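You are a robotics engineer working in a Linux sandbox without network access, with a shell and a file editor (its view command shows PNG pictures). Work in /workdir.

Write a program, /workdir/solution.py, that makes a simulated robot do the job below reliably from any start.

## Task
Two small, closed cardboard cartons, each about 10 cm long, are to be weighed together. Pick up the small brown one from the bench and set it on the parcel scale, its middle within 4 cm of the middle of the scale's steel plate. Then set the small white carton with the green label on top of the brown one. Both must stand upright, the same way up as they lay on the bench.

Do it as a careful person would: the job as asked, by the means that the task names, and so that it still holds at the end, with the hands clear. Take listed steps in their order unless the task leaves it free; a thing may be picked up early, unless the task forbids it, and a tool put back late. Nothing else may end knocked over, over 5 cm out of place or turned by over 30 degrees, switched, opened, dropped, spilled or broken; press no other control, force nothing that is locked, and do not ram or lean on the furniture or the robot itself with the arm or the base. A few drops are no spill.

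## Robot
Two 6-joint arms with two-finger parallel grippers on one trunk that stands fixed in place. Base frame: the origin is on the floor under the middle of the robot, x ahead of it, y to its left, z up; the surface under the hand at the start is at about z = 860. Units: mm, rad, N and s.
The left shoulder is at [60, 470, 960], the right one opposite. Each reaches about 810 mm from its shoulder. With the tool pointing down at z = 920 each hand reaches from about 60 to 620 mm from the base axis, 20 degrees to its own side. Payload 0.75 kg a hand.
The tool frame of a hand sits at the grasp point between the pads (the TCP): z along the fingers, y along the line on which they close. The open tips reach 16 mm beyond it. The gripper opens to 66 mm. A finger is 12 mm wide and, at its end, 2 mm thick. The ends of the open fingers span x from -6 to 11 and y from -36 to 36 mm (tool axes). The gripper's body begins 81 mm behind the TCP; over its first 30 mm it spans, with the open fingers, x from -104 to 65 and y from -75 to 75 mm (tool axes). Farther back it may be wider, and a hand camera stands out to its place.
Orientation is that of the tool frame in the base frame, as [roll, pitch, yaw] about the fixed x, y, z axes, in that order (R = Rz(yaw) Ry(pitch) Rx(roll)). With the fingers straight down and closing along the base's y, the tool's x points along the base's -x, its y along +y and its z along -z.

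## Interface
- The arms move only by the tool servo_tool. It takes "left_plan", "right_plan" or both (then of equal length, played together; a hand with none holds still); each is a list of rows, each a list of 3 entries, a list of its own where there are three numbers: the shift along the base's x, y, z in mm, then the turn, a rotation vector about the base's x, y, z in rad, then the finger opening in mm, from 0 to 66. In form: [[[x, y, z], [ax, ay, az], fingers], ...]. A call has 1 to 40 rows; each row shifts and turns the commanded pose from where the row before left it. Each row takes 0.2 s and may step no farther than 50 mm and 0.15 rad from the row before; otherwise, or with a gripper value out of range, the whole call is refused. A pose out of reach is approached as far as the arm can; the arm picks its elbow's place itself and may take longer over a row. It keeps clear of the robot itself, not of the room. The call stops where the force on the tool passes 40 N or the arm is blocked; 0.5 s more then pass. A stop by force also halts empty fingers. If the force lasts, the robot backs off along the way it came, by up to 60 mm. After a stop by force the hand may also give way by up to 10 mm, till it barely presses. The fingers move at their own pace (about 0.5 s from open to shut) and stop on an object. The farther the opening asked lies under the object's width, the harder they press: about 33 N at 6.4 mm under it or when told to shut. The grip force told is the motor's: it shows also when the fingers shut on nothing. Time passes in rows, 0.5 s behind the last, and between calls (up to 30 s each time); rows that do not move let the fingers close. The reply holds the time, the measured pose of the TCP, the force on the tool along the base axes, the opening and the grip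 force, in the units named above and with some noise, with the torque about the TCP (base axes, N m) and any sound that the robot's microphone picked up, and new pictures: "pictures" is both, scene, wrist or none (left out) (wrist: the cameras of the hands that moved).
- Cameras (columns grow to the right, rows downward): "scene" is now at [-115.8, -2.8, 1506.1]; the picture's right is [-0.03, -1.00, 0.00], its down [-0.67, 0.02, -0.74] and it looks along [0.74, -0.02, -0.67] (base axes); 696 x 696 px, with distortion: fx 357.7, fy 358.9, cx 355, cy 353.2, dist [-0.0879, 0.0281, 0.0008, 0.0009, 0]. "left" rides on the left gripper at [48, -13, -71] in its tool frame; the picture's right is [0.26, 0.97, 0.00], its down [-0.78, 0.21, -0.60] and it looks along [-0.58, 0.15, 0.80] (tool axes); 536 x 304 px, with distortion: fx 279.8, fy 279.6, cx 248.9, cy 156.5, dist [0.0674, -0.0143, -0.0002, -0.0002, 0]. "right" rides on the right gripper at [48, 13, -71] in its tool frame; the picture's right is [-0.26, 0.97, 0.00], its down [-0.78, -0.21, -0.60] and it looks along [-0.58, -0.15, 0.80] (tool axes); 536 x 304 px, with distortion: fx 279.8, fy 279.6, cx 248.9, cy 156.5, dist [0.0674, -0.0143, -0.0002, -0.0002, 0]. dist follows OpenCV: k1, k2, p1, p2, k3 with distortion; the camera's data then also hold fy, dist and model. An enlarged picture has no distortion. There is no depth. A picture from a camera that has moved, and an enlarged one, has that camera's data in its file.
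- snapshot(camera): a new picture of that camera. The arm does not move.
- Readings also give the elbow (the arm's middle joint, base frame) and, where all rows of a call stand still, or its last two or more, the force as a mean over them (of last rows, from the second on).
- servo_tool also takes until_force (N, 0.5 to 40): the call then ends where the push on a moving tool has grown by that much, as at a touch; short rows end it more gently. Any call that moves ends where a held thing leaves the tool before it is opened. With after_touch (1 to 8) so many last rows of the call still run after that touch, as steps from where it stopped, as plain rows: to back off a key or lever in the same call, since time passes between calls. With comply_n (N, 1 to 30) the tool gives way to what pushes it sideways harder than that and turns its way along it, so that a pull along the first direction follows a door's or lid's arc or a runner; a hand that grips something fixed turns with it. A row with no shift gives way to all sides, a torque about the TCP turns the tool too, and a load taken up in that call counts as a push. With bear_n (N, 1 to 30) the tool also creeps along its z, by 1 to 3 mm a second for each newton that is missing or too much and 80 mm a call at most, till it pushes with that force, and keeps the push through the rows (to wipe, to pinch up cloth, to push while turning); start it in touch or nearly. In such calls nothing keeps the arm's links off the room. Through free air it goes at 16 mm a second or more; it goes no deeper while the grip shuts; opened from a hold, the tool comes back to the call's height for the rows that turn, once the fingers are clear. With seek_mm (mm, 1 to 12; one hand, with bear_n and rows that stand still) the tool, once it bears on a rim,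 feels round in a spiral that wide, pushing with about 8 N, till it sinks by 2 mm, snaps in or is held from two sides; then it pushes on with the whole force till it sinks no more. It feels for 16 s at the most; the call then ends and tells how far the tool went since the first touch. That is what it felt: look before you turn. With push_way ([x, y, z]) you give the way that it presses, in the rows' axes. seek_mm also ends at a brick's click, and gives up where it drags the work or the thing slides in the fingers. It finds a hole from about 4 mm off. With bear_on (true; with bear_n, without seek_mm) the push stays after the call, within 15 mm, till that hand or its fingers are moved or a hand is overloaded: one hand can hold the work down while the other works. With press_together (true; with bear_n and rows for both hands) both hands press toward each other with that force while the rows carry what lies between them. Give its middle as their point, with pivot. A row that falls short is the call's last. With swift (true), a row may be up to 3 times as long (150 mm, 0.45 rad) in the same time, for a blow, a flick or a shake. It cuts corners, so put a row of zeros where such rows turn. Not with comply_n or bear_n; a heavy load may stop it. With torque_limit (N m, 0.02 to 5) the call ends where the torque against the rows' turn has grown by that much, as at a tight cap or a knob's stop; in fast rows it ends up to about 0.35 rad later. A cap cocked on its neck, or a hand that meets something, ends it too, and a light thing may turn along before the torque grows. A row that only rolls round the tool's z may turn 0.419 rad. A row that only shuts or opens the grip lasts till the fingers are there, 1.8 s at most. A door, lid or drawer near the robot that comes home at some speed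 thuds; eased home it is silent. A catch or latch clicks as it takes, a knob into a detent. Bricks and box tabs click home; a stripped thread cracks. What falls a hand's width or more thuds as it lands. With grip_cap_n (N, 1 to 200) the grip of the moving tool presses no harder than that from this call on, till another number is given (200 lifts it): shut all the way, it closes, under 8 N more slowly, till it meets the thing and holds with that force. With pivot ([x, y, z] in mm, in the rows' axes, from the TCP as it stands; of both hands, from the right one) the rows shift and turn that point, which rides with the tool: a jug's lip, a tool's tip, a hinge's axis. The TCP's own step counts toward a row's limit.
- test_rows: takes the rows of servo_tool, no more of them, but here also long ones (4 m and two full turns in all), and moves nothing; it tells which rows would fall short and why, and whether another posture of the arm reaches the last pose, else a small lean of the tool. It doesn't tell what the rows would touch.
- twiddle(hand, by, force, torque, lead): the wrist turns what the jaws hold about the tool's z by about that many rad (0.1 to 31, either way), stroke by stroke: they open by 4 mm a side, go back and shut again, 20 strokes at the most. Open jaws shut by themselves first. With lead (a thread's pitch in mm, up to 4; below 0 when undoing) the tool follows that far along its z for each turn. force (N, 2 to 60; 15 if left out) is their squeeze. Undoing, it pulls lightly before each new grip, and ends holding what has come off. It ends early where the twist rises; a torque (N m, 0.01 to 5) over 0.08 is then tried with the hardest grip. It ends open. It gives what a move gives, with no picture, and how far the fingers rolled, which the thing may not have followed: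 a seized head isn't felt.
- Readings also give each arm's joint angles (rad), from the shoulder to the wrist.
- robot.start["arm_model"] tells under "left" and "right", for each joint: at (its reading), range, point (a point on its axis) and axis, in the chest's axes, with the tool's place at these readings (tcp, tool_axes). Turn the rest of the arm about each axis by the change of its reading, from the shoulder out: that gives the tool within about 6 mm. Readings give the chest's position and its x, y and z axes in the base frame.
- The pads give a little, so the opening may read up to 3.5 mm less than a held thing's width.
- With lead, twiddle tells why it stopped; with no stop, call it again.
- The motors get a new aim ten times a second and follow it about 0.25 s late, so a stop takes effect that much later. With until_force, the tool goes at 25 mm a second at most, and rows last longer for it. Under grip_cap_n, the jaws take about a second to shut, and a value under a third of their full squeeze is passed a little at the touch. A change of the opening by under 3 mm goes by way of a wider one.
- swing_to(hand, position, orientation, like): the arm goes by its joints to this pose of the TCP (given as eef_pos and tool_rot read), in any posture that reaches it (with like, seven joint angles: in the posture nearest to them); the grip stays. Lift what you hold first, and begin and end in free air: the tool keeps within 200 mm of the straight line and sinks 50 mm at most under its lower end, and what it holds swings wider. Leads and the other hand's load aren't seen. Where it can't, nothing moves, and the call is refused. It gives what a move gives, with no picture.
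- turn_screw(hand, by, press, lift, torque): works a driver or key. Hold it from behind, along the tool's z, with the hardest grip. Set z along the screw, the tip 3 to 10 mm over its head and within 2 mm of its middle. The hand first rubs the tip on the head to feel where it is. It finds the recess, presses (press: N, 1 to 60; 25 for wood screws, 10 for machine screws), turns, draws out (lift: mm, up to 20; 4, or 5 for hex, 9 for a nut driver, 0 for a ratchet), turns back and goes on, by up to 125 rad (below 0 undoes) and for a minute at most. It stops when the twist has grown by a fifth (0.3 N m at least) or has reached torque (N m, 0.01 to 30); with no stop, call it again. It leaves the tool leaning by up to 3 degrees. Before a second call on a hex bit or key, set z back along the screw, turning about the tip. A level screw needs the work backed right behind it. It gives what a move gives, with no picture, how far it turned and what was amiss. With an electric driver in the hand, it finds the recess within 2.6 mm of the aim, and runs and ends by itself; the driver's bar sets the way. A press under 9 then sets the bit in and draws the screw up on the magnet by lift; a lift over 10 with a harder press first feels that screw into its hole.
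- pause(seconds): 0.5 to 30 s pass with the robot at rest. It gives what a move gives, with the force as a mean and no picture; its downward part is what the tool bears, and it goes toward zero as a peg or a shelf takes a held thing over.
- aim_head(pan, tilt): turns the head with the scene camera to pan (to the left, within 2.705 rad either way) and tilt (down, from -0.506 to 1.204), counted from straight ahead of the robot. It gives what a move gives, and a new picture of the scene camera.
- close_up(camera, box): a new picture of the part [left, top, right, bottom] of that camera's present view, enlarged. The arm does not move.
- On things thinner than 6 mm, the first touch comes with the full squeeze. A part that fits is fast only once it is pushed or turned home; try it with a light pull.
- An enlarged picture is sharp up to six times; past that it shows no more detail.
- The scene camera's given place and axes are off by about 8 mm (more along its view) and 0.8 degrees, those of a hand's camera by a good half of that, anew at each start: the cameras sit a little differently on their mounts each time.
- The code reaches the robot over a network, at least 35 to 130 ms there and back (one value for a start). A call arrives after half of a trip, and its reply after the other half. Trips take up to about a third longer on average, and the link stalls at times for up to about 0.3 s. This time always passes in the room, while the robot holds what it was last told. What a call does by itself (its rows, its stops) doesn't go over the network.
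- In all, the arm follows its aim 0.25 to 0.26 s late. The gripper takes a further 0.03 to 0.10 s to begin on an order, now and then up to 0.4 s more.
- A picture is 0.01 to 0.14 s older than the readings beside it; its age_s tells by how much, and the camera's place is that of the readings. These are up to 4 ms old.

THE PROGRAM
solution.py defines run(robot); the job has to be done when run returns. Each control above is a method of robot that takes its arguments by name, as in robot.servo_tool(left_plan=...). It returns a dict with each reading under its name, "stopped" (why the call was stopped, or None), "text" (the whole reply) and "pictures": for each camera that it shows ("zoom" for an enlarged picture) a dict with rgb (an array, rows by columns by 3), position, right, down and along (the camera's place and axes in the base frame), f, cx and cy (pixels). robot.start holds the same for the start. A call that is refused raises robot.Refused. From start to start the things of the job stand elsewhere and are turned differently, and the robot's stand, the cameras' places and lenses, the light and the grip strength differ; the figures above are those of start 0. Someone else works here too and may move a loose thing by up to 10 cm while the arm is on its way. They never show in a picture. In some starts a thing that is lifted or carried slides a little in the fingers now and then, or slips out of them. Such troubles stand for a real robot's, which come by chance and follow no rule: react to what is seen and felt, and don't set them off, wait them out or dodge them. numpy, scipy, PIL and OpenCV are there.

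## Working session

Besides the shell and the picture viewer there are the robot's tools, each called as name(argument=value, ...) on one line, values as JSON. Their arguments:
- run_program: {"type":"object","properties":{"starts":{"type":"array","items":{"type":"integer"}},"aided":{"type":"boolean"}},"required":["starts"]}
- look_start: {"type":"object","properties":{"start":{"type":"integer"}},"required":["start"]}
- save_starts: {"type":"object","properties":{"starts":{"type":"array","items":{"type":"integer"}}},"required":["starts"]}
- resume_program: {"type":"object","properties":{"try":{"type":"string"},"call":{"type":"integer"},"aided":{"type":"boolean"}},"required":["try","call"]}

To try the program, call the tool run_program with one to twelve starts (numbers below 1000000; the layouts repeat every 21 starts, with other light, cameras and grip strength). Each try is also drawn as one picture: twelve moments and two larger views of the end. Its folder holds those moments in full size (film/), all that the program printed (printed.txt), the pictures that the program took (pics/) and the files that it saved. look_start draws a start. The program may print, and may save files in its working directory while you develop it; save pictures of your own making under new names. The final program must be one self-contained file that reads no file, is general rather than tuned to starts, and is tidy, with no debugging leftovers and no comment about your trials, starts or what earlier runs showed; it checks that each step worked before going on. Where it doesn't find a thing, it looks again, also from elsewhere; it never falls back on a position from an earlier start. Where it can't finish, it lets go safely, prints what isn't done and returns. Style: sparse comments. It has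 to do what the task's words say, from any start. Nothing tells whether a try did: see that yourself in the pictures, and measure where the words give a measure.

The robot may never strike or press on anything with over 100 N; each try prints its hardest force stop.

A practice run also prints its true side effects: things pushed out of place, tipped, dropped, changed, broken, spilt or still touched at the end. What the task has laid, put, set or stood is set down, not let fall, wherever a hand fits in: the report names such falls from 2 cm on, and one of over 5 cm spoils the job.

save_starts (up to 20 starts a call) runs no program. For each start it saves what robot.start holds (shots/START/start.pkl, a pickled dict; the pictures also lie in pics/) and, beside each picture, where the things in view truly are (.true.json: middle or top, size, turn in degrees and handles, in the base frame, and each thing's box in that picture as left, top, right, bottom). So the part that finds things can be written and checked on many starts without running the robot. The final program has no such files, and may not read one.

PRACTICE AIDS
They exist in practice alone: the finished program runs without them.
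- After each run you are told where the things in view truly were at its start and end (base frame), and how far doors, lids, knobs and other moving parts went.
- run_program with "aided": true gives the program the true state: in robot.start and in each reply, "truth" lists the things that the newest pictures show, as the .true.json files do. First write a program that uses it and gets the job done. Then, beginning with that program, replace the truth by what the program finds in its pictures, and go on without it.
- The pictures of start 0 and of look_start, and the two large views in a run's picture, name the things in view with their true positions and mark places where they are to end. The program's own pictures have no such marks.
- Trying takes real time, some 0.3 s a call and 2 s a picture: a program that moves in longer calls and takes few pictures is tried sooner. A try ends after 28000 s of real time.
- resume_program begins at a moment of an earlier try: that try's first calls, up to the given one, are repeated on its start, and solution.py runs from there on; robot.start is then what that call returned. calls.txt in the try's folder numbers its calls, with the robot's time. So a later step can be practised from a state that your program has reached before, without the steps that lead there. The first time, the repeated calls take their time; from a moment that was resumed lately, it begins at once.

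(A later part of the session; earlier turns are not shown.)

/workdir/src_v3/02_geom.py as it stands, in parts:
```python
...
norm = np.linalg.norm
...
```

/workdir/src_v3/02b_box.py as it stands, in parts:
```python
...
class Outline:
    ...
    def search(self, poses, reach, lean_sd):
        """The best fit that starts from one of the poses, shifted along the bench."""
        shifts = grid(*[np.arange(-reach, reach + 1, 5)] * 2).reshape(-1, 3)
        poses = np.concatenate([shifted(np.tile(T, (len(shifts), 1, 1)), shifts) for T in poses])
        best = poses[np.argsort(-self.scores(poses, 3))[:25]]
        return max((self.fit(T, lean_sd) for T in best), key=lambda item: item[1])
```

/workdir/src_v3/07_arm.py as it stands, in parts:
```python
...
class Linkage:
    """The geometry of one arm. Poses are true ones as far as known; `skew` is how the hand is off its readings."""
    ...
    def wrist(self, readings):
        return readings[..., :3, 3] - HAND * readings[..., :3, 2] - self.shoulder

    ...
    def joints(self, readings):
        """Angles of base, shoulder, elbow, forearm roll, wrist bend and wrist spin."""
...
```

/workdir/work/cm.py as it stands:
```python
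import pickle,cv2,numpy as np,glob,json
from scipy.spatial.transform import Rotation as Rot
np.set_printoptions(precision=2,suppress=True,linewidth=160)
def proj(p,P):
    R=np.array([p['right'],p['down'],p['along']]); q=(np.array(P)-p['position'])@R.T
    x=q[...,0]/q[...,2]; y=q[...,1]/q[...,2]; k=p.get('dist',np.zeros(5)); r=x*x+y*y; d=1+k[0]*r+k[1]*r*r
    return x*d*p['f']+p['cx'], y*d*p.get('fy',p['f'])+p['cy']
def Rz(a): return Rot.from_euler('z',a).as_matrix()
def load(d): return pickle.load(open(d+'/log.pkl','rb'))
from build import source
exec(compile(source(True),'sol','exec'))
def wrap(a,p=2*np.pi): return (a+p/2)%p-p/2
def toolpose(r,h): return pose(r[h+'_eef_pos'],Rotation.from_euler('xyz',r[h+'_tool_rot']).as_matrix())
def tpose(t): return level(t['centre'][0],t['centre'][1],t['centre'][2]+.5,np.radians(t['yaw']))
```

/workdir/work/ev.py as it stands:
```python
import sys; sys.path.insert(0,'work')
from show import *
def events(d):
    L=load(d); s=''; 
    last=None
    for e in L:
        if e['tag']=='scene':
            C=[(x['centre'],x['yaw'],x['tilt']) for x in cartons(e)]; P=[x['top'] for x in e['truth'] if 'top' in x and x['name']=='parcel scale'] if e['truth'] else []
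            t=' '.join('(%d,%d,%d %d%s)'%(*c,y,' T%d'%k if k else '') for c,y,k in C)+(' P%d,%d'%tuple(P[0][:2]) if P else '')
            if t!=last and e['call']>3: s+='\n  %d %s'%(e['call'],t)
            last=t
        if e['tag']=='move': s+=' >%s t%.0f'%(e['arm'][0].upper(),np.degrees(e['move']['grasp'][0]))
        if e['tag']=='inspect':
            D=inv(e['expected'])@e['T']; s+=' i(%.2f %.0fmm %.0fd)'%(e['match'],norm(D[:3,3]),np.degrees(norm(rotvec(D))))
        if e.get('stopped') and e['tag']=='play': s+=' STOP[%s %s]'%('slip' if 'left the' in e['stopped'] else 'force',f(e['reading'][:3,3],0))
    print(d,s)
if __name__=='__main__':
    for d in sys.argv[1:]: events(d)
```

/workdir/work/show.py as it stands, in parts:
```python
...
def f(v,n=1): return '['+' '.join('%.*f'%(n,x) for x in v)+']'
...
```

run_program(starts=[11,13,14,15,16,18], aided=true)

```text
start 11: the program ran to its end; ended at 264 s after 183 calls; force stops 0; side effects: none; picture: runs/016_start11/film.png
truly, at the start (base frame, mm): spares carton middle [443.0, 187.0, 882.0], turned -161.0 degrees; parcel scale top [601.0, -73.0, 916.0], turned 2.0 degrees; spares carton middle [571.0, 127.0, 882.0], turned 176.0 degrees; label drawer middle [379.0, -40.0, 723.0], slid to 0.0 (shut 0.0, open 360.0); tape measure middle [400.0, -338.0, 893.0], turned -90.0 degrees; parcel scale middle [602.0, -106.0, 888.0], turned 2.0 degrees; front carton flap middle [714.0, 300.0, 1038.0], turned to 112.0 degrees (shut 0.0, open 112.0)
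truly, at the end (base frame, mm): spares carton middle [604.0, -78.0, 938.0], turned 32.0 degrees; parcel scale top [601.0, -73.0, 916.0], turned 2.0 degrees; spares carton middle [608.0, -79.0, 983.0], turned -147.0 degrees; tape measure middle [400.0, -338.0, 893.0], turned -90.0 degrees; tape drawer middle [378.0, -520.0, 723.0], slid to 0.0 (shut 0.0, open 360.0); packing slip middle [580.0, -460.0, 860.0]; marker pen middle [540.0, -730.0, 869.0], turned -75.0 degrees
truly, parts that move: label drawer slides from 0 (shut) to 360 (open) mm: 0 at the start, 0 to 0 on the way, 0 at the end; front carton flap turns from 0 (shut) to 112 (open) degrees: 112 at the start, 112 to 112 on the way, 112 at the end; tape drawer slides from 0 (shut) to 360 (open) mm: 0 at the start, 0 to 0 on the way, 0 at the end; right carton flap turns from 0 (shut) to 112 (open) degrees: 112 at the start, 112 to 112 on the way, 112 at the end; tare key slides from 0 (shut) to 2 (open) mm: -0 at the start, -0 to -0 on the way, -0 at the end; left carton flap turns from 0 (shut) to 112 (open) degrees: 112 at the start, 112 to 112 on the way, 112 at the end; back carton flap turns from 0 (shut) to 112 (open) degrees: 112 at the start, 112 to 112 on the way, 112 at the end
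The left arm takes the brown carton to a free spot.
The right arm takes the brown carton to its goal.
The left arm takes the white carton to a free spot.
The right arm takes the white carton to its goal.
Done: the white carton stands on the brown one, on the scale.
cpu 55 calls 183

start 13: the program ran to its end; ended at 297 s after 218 calls; force stops 0; side effects: none; picture: runs/016_start13/film.png
truly, at the start (base frame, mm): spares carton middle [399.0, 224.0, 882.0], turned 111.0 degrees; parcel scale top [480.0, -67.0, 916.0], turned 77.0 degrees; spares carton middle [600.0, 223.0, 882.0], turned -41.0 degrees; parcel scale middle [512.0, -74.0, 888.0], turned 77.0 degrees; label drawer middle [379.0, -40.0, 723.0], slid to 0.0 (shut 0.0, open 360.0); tape measure middle [400.0, -349.0, 893.0], turned -90.0 degrees; tare key middle [664.0, -16.0, 900.0], slid to -0.0 (shut 0.0, open 2.0); front carton flap middle [714.0, 300.0, 1038.0], turned to 112.0 degrees (shut 0.0, open 112.0)
truly, at the end (base frame, mm): spares carton middle [484.0, -66.0, 938.0], turned 33.0 degrees; spares carton middle [489.0, -66.0, 983.0], turned -146.0 degrees; tape measure middle [400.0, -349.0, 893.0], turned -90.0 degrees; tape drawer middle [379.0, -520.0, 723.0], slid to 0.0 (shut 0.0, open 360.0); packing slip middle [580.0, -460.0, 860.0]; marker pen middle [540.0, -730.0, 869.0], turned -75.0 degrees
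truly, parts that move: label drawer slides from 0 (shut) to 360 (open) mm: 0 at the start, 0 to 0 on the way, 0 at the end; tare key slides from 0 (shut) to 2 (open) mm: -0 at the start, -0 to -0 on the way, -0 at the end; front carton flap turns from 0 (shut) to 112 (open) degrees: 112 at the start, 112 to 112 on the way, 112 at the end; tape drawer slides from 0 (shut) to 360 (open) mm: 0 at the start, 0 to 0 on the way, 0 at the end; right carton flap turns from 0 (shut) to 112 (open) degrees: 112 at the start, 112 to 112 on the way, 112 at the end; left carton flap turns from 0 (shut) to 112 (open) degrees: 112 at the start, 112 to 112 on the way, 112 at the end; back carton flap turns from 0 (shut) to 112 (open) degrees: 112 at the start, 112 to 112 on the way, 112 at the end
The left arm takes the brown carton to a free spot.
The brown carton isn't where it was expected.
The left arm takes the brown carton to a free spot.
The right arm takes the brown carton to its goal.
The left arm takes the white carton to a free spot.
The right arm takes the white carton to its goal.
The right arm stopped in row 10 (right hand): the held thing left the tool; the commanded pose is now the measured one
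The white carton slipped out.
The right arm takes the white carton to its goal.
Done: the white carton stands on the brown one, on the scale.
cpu 60 calls 218

start 14: the program ran to its end; ended at 255 s after 176 calls; force stops 0; side effects: none; picture: runs/016_start14/film.png
truly, at the start (base frame, mm): spares carton middle [256.0, 118.0, 882.0], turned -140.0 degrees; parcel scale top [498.0, -131.0, 916.0], turned -88.0 degrees; spares carton middle [595.0, 197.0, 882.0], turned -37.0 degrees; tare key middle [334.0, -227.0, 900.0], slid to -0.0 (shut 0.0, open 2.0); parcel scale middle [465.0, -132.0, 888.0], turned -88.0 degrees; tape measure middle [334.0, -350.0, 893.0], turned -90.0 degrees; front carton flap middle [714.0, 350.0, 1038.0], turned to 112.0 degrees (shut 0.0, open 112.0); label drawer middle [379.0, 10.0, 723.0], slid to 0.0 (shut 0.0, open 360.0)
truly, at the end (base frame, mm): spares carton middle [500.0, -132.0, 938.0], turned -88.0 degrees; parcel scale top [498.0, -131.0, 916.0], turned -88.0 degrees; spares carton middle [501.0, -132.0, 983.0], turned -85.0 degrees; tape measure middle [334.0, -350.0, 893.0], turned -90.0 degrees; tare key middle [334.0, -227.0, 900.0], slid to -0.0 (shut 0.0, open 2.0); tape drawer middle [378.0, -470.0, 723.0], slid to 0.0 (shut 0.0, open 360.0); marker pen middle [540.0, -680.0, 869.0], turned -75.0 degrees; packing slip middle [580.0, -410.0, 860.0]
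truly, parts that move: tare key slides from 0 (shut) to 2 (open) mm: -0 at the start, -0 to -0 on the way, -0 at the end; front carton flap turns from 0 (shut) to 112 (open) degrees: 112 at the start, 112 to 112 on the way, 112 at the end; label drawer slides from 0 (shut) to 360 (open) mm: 0 at the start, 0 to 0 on the way, 0 at the end; tape drawer slides from 0 (shut) to 360 (open) mm: 0 at the start, 0 to 0 on the way, 0 at the end; right carton flap turns from 0 (shut) to 112 (open) degrees: 112 at the start, 112 to 112 on the way, 112 at the end; left carton flap turns from 0 (shut) to 112 (open) degrees: 112 at the start, 112 to 112 on the way, 112 at the end; back carton flap turns from 0 (shut) to 112 (open) degrees: 112 at the start, 112 to 112 on the way, 112 at the end
The right arm takes the brown carton to its goal.
The right arm stopped in row 10 (right hand): the held thing left the tool; the commanded pose is now the measured one
The brown carton slipped out.
The right arm takes the brown carton to its goal.
The left arm takes the white carton to a free spot.
The white carton isn't where it was expected.
The left arm takes the white carton to a free spot.
The right arm takes the white carton to its goal.
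Done: the white carton stands on the brown one, on the scale.
cpu 56 calls 176

start 15: the program ran to its end; ended at 241 s after 177 calls; force stops 0; side effects: none; picture: runs/016_start15/film.png
truly, at the start (base frame, mm): spares carton middle [376.0, 201.0, 882.0], turned -48.0 degrees; parcel scale top [552.0, -127.0, 916.0], turned -174.0 degrees; spares carton middle [555.0, 201.0, 882.0], turned 91.0 degrees; tare key middle [445.0, 30.0, 900.0], slid to -0.0 (shut 0.0, open 2.0); parcel scale middle [549.0, -95.0, 888.0], turned -174.0 degrees; label drawer middle [379.0, -40.0, 723.0], slid to 0.0 (shut 0.0, open 360.0); tape measure middle [400.0, -337.0, 893.0], turned -90.0 degrees
truly, at the end (base frame, mm): spares carton middle [557.0, -126.0, 938.0], turned -158.0 degrees; spares carton middle [558.0, -125.0, 983.0], turned 23.0 degrees; tape measure middle [400.0, -337.0, 893.0], turned -90.0 degrees; tape drawer middle [378.0, -520.0, 723.0], slid to 0.0 (shut 0.0, open 360.0); packing slip middle [580.0, -460.0, 860.0]; marker pen middle [540.0, -730.0, 869.0], turned -75.0 degrees
truly, parts that move: tare key slides from 0 (shut) to 2 (open) mm: -0 at the start, -0 to -0 on the way, -0 at the end; label drawer slides from 0 (shut) to 360 (open) mm: 0 at the start, 0 to 0 on the way, 0 at the end; tape drawer slides from 0 (shut) to 360 (open) mm: 0 at the start, 0 to 0 on the way, 0 at the end; front carton flap turns from 0 (shut) to 112 (open) degrees: 112 at the start, 112 to 112 on the way, 112 at the end; right carton flap turns from 0 (shut) to 112 (open) degrees: 112 at the start, 112 to 112 on the way, 112 at the end; left carton flap turns from 0 (shut) to 112 (open) degrees: 112 at the start, 112 to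 112 on the way, 112 at the end; back carton flap turns from 0 (shut) to 112 (open) degrees: 112 at the start, 112 to 112 on the way, 112 at the end
The left arm takes the brown carton to a free spot.
The right arm takes the brown carton to its goal.
The left arm takes the white carton to a free spot.
The right arm takes the white carton to its goal.
Done: the white carton stands on the brown one, on the scale.
cpu 50 calls 177

start 16: the program ran to its end; ended at 244 s after 178 calls; force stops 0; side effects: none; picture: runs/016_start16/film.png
truly, at the start (base frame, mm): spares carton middle [244.0, 182.0, 882.0], turned -125.0 degrees; parcel scale top [397.0, -113.0, 916.0], turned -94.0 degrees; spares carton middle [423.0, 269.0, 882.0], turned 177.0 degrees; parcel scale middle [365.0, -110.0, 888.0], turned -94.0 degrees; tare key middle [222.0, -189.0, 900.0], slid to -0.0 (shut 0.0, open 2.0); label drawer middle [379.0, 10.0, 723.0], slid to 0.0 (shut 0.0, open 360.0); tape measure middle [275.0, -350.0, 893.0], turned -90.0 degrees; front carton flap middle [714.0, 350.0, 1038.0], turned to 112.0 degrees (shut 0.0, open 112.0)
truly, at the end (base frame, mm): spares carton middle [414.0, -114.0, 938.0], turned -79.0 degrees; parcel scale top [397.0, -113.0, 916.0], turned -94.0 degrees; spares carton middle [419.0, -117.0, 983.0], turned 102.0 degrees; tape measure middle [275.0, -350.0, 893.0], turned -90.0 degrees; tare key middle [222.0, -189.0, 900.0], slid to -0.0 (shut 0.0, open 2.0); tape drawer middle [379.0, -470.0, 723.0], slid to 0.0 (shut 0.0, open 360.0); marker pen middle [540.0, -680.0, 869.0], turned -75.0 degrees; packing slip middle [580.0, -410.0, 860.0]
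truly, parts that move: tare key slides from 0 (shut) to 2 (open) mm: -0 at the start, -0 to -0 on the way, -0 at the end; label drawer slides from 0 (shut) to 360 (open) mm: 0 at the start, 0 to 0 on the way, 0 at the end; front carton flap turns from 0 (shut) to 112 (open) degrees: 112 at the start, 112 to 112 on the way, 112 at the end; tape drawer slides from 0 (shut) to 360 (open) mm: 0 at the start, 0 to 0 on the way, 0 at the end; right carton flap turns from 0 (shut) to 112 (open) degrees: 112 at the start, 112 to 112 on the way, 112 at the end
The right arm takes the brown carton to its goal.
The left arm takes the white carton to a free spot.
The left arm takes the white carton to its goal.
The right arm takes the white carton to its goal.
Done: the white carton stands on the brown one, on the scale.
cpu 46 calls 178

start 18: the program ran to its end; ended at 206 s after 144 calls; force stops 0; side effects: none; picture: runs/016_start18/film.png
truly, at the start (base frame, mm): spares carton middle [423.0, 241.0, 882.0], turned -58.0 degrees; parcel scale top [487.0, -38.0, 916.0], turned 80.0 degrees; spares carton middle [630.0, 205.0, 882.0], turned -154.0 degrees; parcel scale middle [519.0, -44.0, 888.0], turned 80.0 degrees; label drawer middle [379.0, 10.0, 723.0], slid to 0.0 (shut 0.0, open 360.0); front carton flap middle [714.0, 350.0, 1038.0], turned to 112.0 degrees (shut 0.0, open 112.0); tape measure middle [464.0, -350.0, 893.0], turned -90.0 degrees; tare key middle [668.0, 22.0, 900.0], slid to -0.0 (shut 0.0, open 2.0)
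truly, at the end (base frame, mm): spares carton middle [493.0, -34.0, 938.0], turned -128.0 degrees; parcel scale top [487.0, -38.0, 916.0], turned 80.0 degrees; spares carton middle [496.0, -35.0, 983.0], turned 126.0 degrees; tape measure middle [464.0, -350.0, 893.0], turned -90.0 degrees; tape drawer middle [378.0, -470.0, 723.0], slid to 0.0 (shut 0.0, open 360.0); marker pen middle [540.0, -680.0, 869.0], turned -75.0 degrees; packing slip middle [580.0, -410.0, 860.0]
truly, parts that move: label drawer slides from 0 (shut) to 360 (open) mm: 0 at the start, 0 to 0 on the way, 0 at the end; front carton flap turns from 0 (shut) to 112 (open) degrees: 112 at the start, 112 to 112 on the way, 112 at the end; tare key slides from 0 (shut) to 2 (open) mm: -0 at the start, -0 to -0 on the way, -0 at the end; tape drawer slides from 0 (shut) to 360 (open) mm: 0 at the start, 0 to 0 on the way, 0 at the end; right carton flap turns from 0 (shut) to 112 (open) degrees: 112 at the start, 112 to 112 on the way, 112 at the end; left carton flap turns from 0 (shut) to 112 (open) degrees: 112 at the start, 112 to 112 on the way, 112 at the end; back carton flap turns from 0 (shut) to 112 (open) degrees: 112 at the start, 112 to 112 on the way, 112 at the end
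The left arm takes the brown carton to its goal.
The left arm fell short.
The brown carton isn't where it was expected.
The left arm takes the brown carton to a free spot.
The right arm takes the brown carton to its goal.
The left arm takes the white carton to its goal.
Done: the white carton stands on the brown one, on the scale.
cpu 42 calls 144
```

```bash
cd /workdir && python work/ev.py runs/016_start1{3,4,6,8}; python work/show.py runs/016_start16 move,found; python work/show.py runs/016_start18 - 0 20
```

```text
runs/016_start13  >L t0
  13 (330,238,882 116) (600,223,882 -41) P480,-67 >L t0 i(0.99 1mm 1d) i(0.99 0mm 0d) i(0.99 0mm 0d)
  53 (294,61,882 89) (600,223,882 -41) P480,-67 >R t25 i(0.99 1mm 0d) i(0.96 6mm 1d) i(0.98 2mm 0d)
  95 (484,-67,938 33) (600,223,882 -41) >L t30 i(0.94 0mm 1d) i(0.94 0mm 0d) i(0.96 8mm 3d) i(0.97 0mm 0d) i(0.97 1mm 0d)
  140 (484,-67,938 33) (321,115,882 -120) >R t35 i(0.70 0mm 0d) STOP[slip [366 89 996]]
  169 (484,-67,938 33) (331,118,882 -117) >R t35 i(0.70 0mm 0d) i(0.84 3mm 1d) i(0.90 2mm 0d) i(0.90 1mm 0d)
  215 (484,-66,938 33) (489,-66,983 -146)
runs/016_start14  >R t25 i(0.95 3mm 2d) STOP[slip [324 101 949]]
  38 (304,112,882 -135) (595,197,882 -37) P498,-131 >R t30 i(0.90 5mm 1d) i(0.90 4mm 2d) i(0.70 0mm 0d) i(0.70 0mm 0d)
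  83 (500,-132,938 -88) (595,197,882 -37) P498,-131 >L t20
  90 (500,-132,938 -88) (579,259,882 -34) P498,-131 >L t15 i(0.96 1mm 1d) i(0.70 0mm 0d) i(0.70 0mm 0d) i(0.70 0mm 0d)
  129 (500,-132,938 -88) (326,118,882 -106) P498,-131 >R t30 i(0.95 4mm 2d) i(0.95 1mm 0d) i(0.95 1mm 0d) i(0.92 5mm 2d)
  173 (500,-132,938 -88) (501,-132,983 -85) P498,-131
runs/016_start16  >R t40 i(0.70 0mm 0d) i(0.70 0mm 0d) i(0.70 0mm 0d) i(0.70 0mm 0d)
  49 (413,-114,938 -79) (423,269,882 177) P397,-113 >L t0 i(0.99 1mm 1d) i(0.98 0mm 0d)
  87 (413,-114,938 -79) (439,177,882 -150) P397,-113 >L t55 i(0.70 0mm 0d) i(0.70 0mm 0d) i(0.70 0mm 0d) i(0.70 0mm 0d) i(0.70 0mm 0d)
  135 (413,-115,938 -79) (430,-112,983 103) P397,-113 >R t-10 i(0.98 1mm 1d) i(0.98 0mm 0d)
  175 (414,-114,938 -79) (419,-117,983 102) P397,-113
runs/016_start18  >L t40 >L t0 i(0.98 0mm 0d) i(0.98 0mm 0d) i(0.98 0mm 0d)
  55 (301,87,882 -92) (630,205,882 -154) P487,-38 >R t30 i(0.83 4mm 2d) i(0.84 1mm 1d) i(0.89 2mm 1d)
  97 (493,-34,938 -128) (630,205,882 -154) P487,-38 >L t45 i(0.70 0mm 0d) i(0.70 0mm 0d) i(0.70 0mm 0d) i(0.70 0mm 0d)
  141 (493,-34,938 -128) (496,-35,983 126) P487,-38
7 found brown m1.00 [269 182 882] up[-0.01 0.03 1.00] err[25 -0 0] raw[22 -2 5] -0.2
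9 found white m1.00 [452 268 882] up[-0.00 -0.01 1.00] err[29 -1 0] raw[13 -8 17] 0.6
9 move right c3.6 t40 s-10 d18 l0.0 from[264 171 882] to[424 -126 938] -80
51 found brown m1.00 [426 -117 938] up[-0.01 0.05 1.00] err[13 -3 0] raw[-1 -0 14] 1.5
52 found white m1.00 [429 268 883] up[0.01 -0.00 1.00] err[6 -1 0] raw[-4 -6 11] 1.0
52 move left c10.8 t0 s0 d18 l0.0 from[426 268 882] to[440 180 882] -150
89 found white m1.00 [442 177 882] up[0.02 0.02 1.00] err[3 -0 0] raw[-13 -5 18] -0.5
90 found brown m1.00 [419 -114 938] up[-0.01 0.04 1.00] err[6 -0 0] raw[-3 2 9] 1.2
90 move left c8.5 t55 s-10 d18 l0.0 from[442 177 882] to[419 -114 984] 102
137 found white m1.00 [437 -115 984] up[-0.01 -0.02 1.00] err[7 -3 0] raw[1 -2 5] 0.4
138 move right c0.6 t-10 s0 d18 l0.0 from[431 -116 984] to[414 -118 984] 102
177 found white m1.00 [423 -119 984] up[-0.00 -0.03 1.00] err[4 -2 0] raw[1 -1 3] 0.3
2 play l z[229.9 519.4 1083.4] lag[0.1 0.6 -3.4] s+-+-++[0 0 0][1.0 1.0 1.0 1.0] F[11 1 6] g65.8 
3 play r z[229.5 -521.6 1088.7] lag[0.5 1.6 -8.7] s--+++-[0 0 0][1.0 1.0 1.0 1.0] F[10 -0 6] g65.7 
5 plate [487 -34 914] [0.92 0.83 1.00 0.75]
7 lid brown m0.99 [415 246 908]
7 behind [0.99 0.63 0.53 0.36] 0
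7 found brown m1.00 [418 247 882] up[0.00 0.02 1.00] err[-5 6 0] raw[-7 5 2] 0.8
9 lid white m0.99 [608 207 921]
9 behind [0.90 0.49 0.44 0.49] 0
9 found white m1.00 [626 211 882] up[0.02 0.02 1.00] err[-4 6 0] raw[-22 1 15] 0.3
9 move left c5.9 t40 s0 d18 l0.0 from[412 239 882] to[484 -40 938] 126
10 play l z[487.4 255.2 967.3] lag[-61.9 -57.4 4.7] s-+--+-[-3 4 7][1.0 1.0 1.0 1.1] F[-28 21 -5] g65.8 
11 play l z[230.1 519.8 1094.4] lag[-0.1 0.2 -14.4] s+-++++[-3 4 7][1.0 1.0 1.0 1.1] F[10 2 6] g65.8 
13 plate [485 -40 914] [0.79 0.58 0.88 1.00]
14 lid brown m0.99 [412 240 905]
14 behind [0.99 0.66 0.53 0.36] 0
14 found brown m1.00 [412 239 882] up[0.01 0.01 1.00] err[-11 -2 0] raw[-10 -1 -1] 0.9
15 lid white m0.99 [605 202 917]
15 behind [0.84 0.44 0.44 0.44] 0
15 found white m1.00 [618 205 882] up[0.03 0.02 1.00] err[-12 0 0] raw[-25 -4 11] 0.2
15 move left c6.1 t0 s0 d18 l0.0 from[412 239 882] to[290 90 882] -90
16 play l z[395.8 257.4 975.6] lag[5.7 -2.4 -3.6] s-+---+[3 -32 71][1.0 1.0 1.0 1.2] F[-13 10 -3] g65.8 
17 grip l z[395.9 257.1 975.8] lag[5.6 -2.1 -3.8] s-+---+[8 -22 68][1.0 1.0 1.1 1.2] F[-14 9 -3] g65.8 
17 sight m0.99 d[11.7 2.9 0.4] rot[0.4 -0.2 0.0] true[423 241 882]
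18 play l z[421.5 241.8 950.6] lag[1.5 -0.2 0.8] s-+-+--[8 -22 68][1.0 1.0 1.1 1.2] F[-15 9 -2] g65.8 
19 grip l z[422.8 241.0 950.4] lag[0.2 0.6 1.0] s-+-+--[7 -21 66][1.0 1.0 1.2 1.2] F[-13 10 -4] g65.8 
19 sight m0.99 d[-0.1 -0.6 -0.4] rot[0.1 -0.1 -0.1] true[423 241 882]
19 miss [0.1 0.1 0.6] c30
20 play l z[422.5 241.4 939.4] lag[0.3 -0.5 -0.4] s-+++--[7 -21 66][1.0 1.0 1.2 1.2] F[4 -1 7] g65.8 
```

```bash
cd /workdir && cat > /tmp/a.py <<'EOF'
import sys; sys.path.insert(0,'work')
from show import *
L=load('runs/016_start18')
K=Linkage(1)
for e in L:
    if e['tag'] in('play',) and e['call'] in (10,11,16):
        print(e['call'],e['text']); print('reading q',K.joints(e['reading']),'aim q',K.joints(e['aim']),'cmd q',K.joints(e['command']),e['joints'])
        print(e['command'][:3,3], norm(K.wrist(e['command'])), norm(K.wrist(e['reading'])))
d=pickle.load(open('shots/18/start.pkl','rb'))
for j in d['arm_model']['left']['joints'] if 'joints' in d['arm_model']['left'] else d['arm_model']['left'].items(): print(j)
EOF
python /tmp/a.py; sed -n 1,14p runs/016_start18/calls.txt | cut -c1-300
```

```text
10 clock: 28.4
left_eef_pos: [487.4, 255.2, 967.3]
left_tool_rot: [3.129, 0.66, -1.253]
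left_contact_force: [-28.1, 20.9, -5.4]
left_wrist_torque: [-0.13, -0.36, -0.2]
left_finger_gap: 65.8
left_finger_force: 0.2
left_joint angles: [0.614, 0.916, 0.0, 0.555, -0.449, 2.183, 2.344]
left_elbow: [282.3, 314.1, 1095.8]
left hand out of reach, approached as far as the arm can: row 23 (row 23: joint 5 at its end (1 is at the shoulder); short by 10.0 mm and 0.035 rad)
right_eef_pos: [227.5, -521.1, 1088.1]
right_tool_rot: [3.117, -0.003, 3.141]
right_contact_force: [5.7, -0.4, 0.6]
right_wrist_torque: [-0.08, -0.08, -0.02]
right_finger_gap: 65.7
right_finger_force: 0.1
right_joint angles: [-0.321, -0.597, 0.0, 2.012, 0.023, 1.737, -0.318]
right_elbow: [-53.7, -429.1, 1243.3]
left joints allow a turn about the tool's z of: [5.411, -0.698]
chest position: [0.1, -0.0, 960.1]
chest axes: [[1.0, 0.0, 0.0], [0.0, 1.0, 0.0], [0.0, 0.0, 1.0]]
head pan, tilt: [0.0, 0.799]
reading q [-0.61  1.11  0.36  0.45  2.19 -2.34] aim q [-0.72  1.17  0.25  0.26  2.38 -2.73] cmd q [-0.72  1.19  0.25  0.26  2.38 -2.73] [0.614, 0.916, 0.0, 0.555, -0.449, 2.183, 2.344]
[425.13 196.13 962.23] 601.0253081190385 596.3759215516518
11 clock: 34.4
left_eef_pos: [230.1, 519.8, 1094.4]
left_tool_rot: [-3.133, -0.049, -3.119]
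left_contact_force: [10.5, 1.5, 6.4]
left_wrist_torque: [0.16, -0.44, 0.02]
left_finger_gap: 65.8
left_finger_force: 0.2
left_joint angles: [-0.281, -0.56, 0.0, 1.97, -0.003, 1.782, -0.26]
left_elbow: [-45.8, 438.9, 1247.1]
right_eef_pos: [227.3, -521.0, 1088.3]
right_tool_rot: [3.117, -0.002, 3.141]
right_contact_force: [4.6, -1.0, 0.5]
right_wrist_torque: [-0.05, -0.08, -0.03]
right_finger_gap: 65.7
right_finger_force: 0.0
right_joint angles: [-0.321, -0.597, 0.0, 2.012, 0.023, 1.737, -0.318]
right_elbow: [-53.7, -429.1, 1243.3]
left joints allow a turn about the tool's z of: [2.793, -3.316]
chest position: [0.1, -0.0, 960.1]
chest axes: [[1.0, 0.0, 0.0], [0.0, 1.0, 0.0], [0.0, 0.0, 1.0]]
head pan, tilt: [0.0, 0.799]
reading q [ 0.28 -0.36  1.77  0.    1.78  0.26] aim q [ 0.29 -0.4   1.85  0.    1.7   0.29] cmd q [ 0.28 -0.41  1.86  0.01  1.7   0.28] [-0.281, -0.56, 0.0, 1.97, -0.003, 1.782, -0.26]
[ 227.3   520.2  1077.58] 362.59608070595556 382.991524087267
16 clock: 42.4
left_eef_pos: [395.8, 257.4, 975.6]
left_tool_rot: [-3.14, -0.016, 2.149]
left_contact_force: [-13.4, 10.1, -3.1]
left_wrist_torque: [0.07, 0.23, 0.06]
left_finger_gap: 65.8
left_finger_force: 0.0
left_joint angles: [0.567, 0.169, 0.0, 1.639, -0.005, 1.351, -0.426]
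left_elbow: [152.8, 409.9, 1247.6]
right_eef_pos: [227.1, -520.9, 1088.4]
right_tool_rot: [3.117, -0.002, 3.14]
right_contact_force: [3.3, 0.2, 0.6]
right_wrist_torque: [-0.1, -0.02, -0.01]
right_finger_gap: 65.7
right_finger_force: 0.0
right_joint angles: [-0.321, -0.599, 0.0, 2.012, 0.023, 1.737, -0.318]
right_elbow: [-52.7, -435.2, 1240.5]
left joints allow a turn about the tool's z of: [2.618, -3.491]
chest position: [0.1, -0.0, 960.1]
chest axes: [[1.0, 0.0, 0.0], [0.0, 1.0, 0.0], [0.0, 0.0, 1.0]]
head pan, tilt: [0.0, 0.799]
reading q [-0.57  0.36  1.44  0.01  1.35  0.42] aim q [-0.56  0.38  1.44  0.    1.33  0.44] cmd q [-0.56  0.36  1.5   0.    1.24  0.46] [0.567, 0.169, 0.0, 1.639, -0.005, 1.351, -0.426]
[401.18 255.97 961.73] 442.98090602161665 454.82082449508636
('at', [0.46321, -0.16249, 0.0, 1.63223, -0.0014, 1.68215, 0.46129])
('range', [[-3.05433, 3.05433], [-1.81514, 1.22173], [0.0, 0.0], [0.03491, 3.10669], [-3.05433, 3.05433], [-1.8326, 2.19911], [-3.05433, 3.05433]])
('point', [[60.0, 470.0, -48.0], [60.0, 470.0, 0.0], [60.0, 470.0, 0.0], [69.1, 465.4, 305.7], [247.2, 376.5, 325.9], [336.2, 332.1, 336.0], [335.3, 332.7, 231.2]])
('axis', [[0.0, 0.0, -1.0], [0.4468, 0.8946, 0.0], [0.0, 0.0, 0.0], [0.4468, 0.8946, 0.0], [-0.8901, 0.4445, -0.101], [0.4467, 0.8947, 0.0014], [0.0084, -0.0058, 0.9999]])
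('slides', [False, False, False, False, False, False, False])
('tcp', [334.6, 333.2, 136.2])
('tool_axes', [[-1.0, 0.001, 0.0077], [0.001, 1.0, 0.0058], [-0.0076, 0.0058, -1.0]])
1 1.3 s aim_head
2 3.9 s servo_tool
3 8.9 s servo_tool
4 9.0 s snapshot
5 10.8 s close_up
6 11.0 s close_up
7 15.1 s close_up
8 15.8 s close_up
9 19.6 s close_up
10 28.4 s servo_tool
11 34.4 s servo_tool
12 34.4 s snapshot
13 34.5 s close_up
14 34.6 s close_up
```

```bash
cd /workdir && cat > work/slips.py <<'EOF'
import sys; sys.path.insert(0,'work')
from show import *
import re
n={}
for d in sorted(glob.glob('runs/*/log.pkl')):
    d=d[:-8]
    if d<'runs/006': continue
    L=load(d); mv=None; g=None
    for i,e in enumerate(L):
        if e['tag']=='move': mv=e; g=None
        if e['tag']=='grip' and g is None and mv and 40<e['gap']<63:
            g=e; k=(e['arm'],abs(np.degrees(mv['move']['grasp'][0]))>20); n[k]=n.get(k,0)+1
        if e.get('stopped') and 'left the' in e['stopped'] and e['tag'] in('play','grip'):
            print(d[5:],e['call'],e['arm'],'t%.0f'%np.degrees(mv['move']['grasp'][0]),tuple(mv['move']['grasp'][1:3]),'gap0 %.1f'%g['gap'],'dt %.1f'%(e['clock']-g['clock']),'d',f(e['reading'][:3,3]-g['reading'][:3,3],0),'gap %.1f'%e['gap'],re.search(r'row \d+',e['stopped']).group(),re.search(e['arm']+r'_finger_force: \S+',g['text']).group())
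print(n)
EOF
python work/slips.py
```

```text
007_start17 28 left t-5 (0, 17.0) gap0 59.8 dt 5.3 d [-39 -55 71] gap 0.0 row 10 left_finger_force: 23.8
007_start3 121 right t35 (0, 17.0) gap0 58.1 dt 6.5 d [26 -4 72] gap 0.0 row 8 right_finger_force: 33.3
011_start2 36 left t0 (0, 19.0) gap0 59.3 dt 4.0 d [-0 0 34] gap 0.0 row 3 left_finger_force: 33.1
012_start9 30 left t0 (0, 19.0) gap0 59.5 dt 8.6 d [-91 -132 38] gap 0.0 row 1 left_finger_force: 32.7
012_start9 67 right t35 (0, 19.0) gap0 59.5 dt 5.9 d [75 -39 99] gap 0.0 row 11 right_finger_force: 32.8
012_start9 160 right t35 (0, 19.0) gap0 59.5 dt 6.1 d [65 -34 97] gap 0.0 row 9 right_finger_force: 32.6
016_start13 161 right t35 (0, 18) gap0 58.1 dt 5.0 d [42 -25 114] gap 0.2 row 10 right_finger_force: 30.1
016_start14 30 right t25 (0, 18) gap0 59.6 dt 5.3 d [71 -19 66] gap 0.1 row 10 right_finger_force: 33.2
{('right', np.True_): 40, ('left', np.False_): 44, ('right', np.False_): 12, ('left', np.True_): 17}
```

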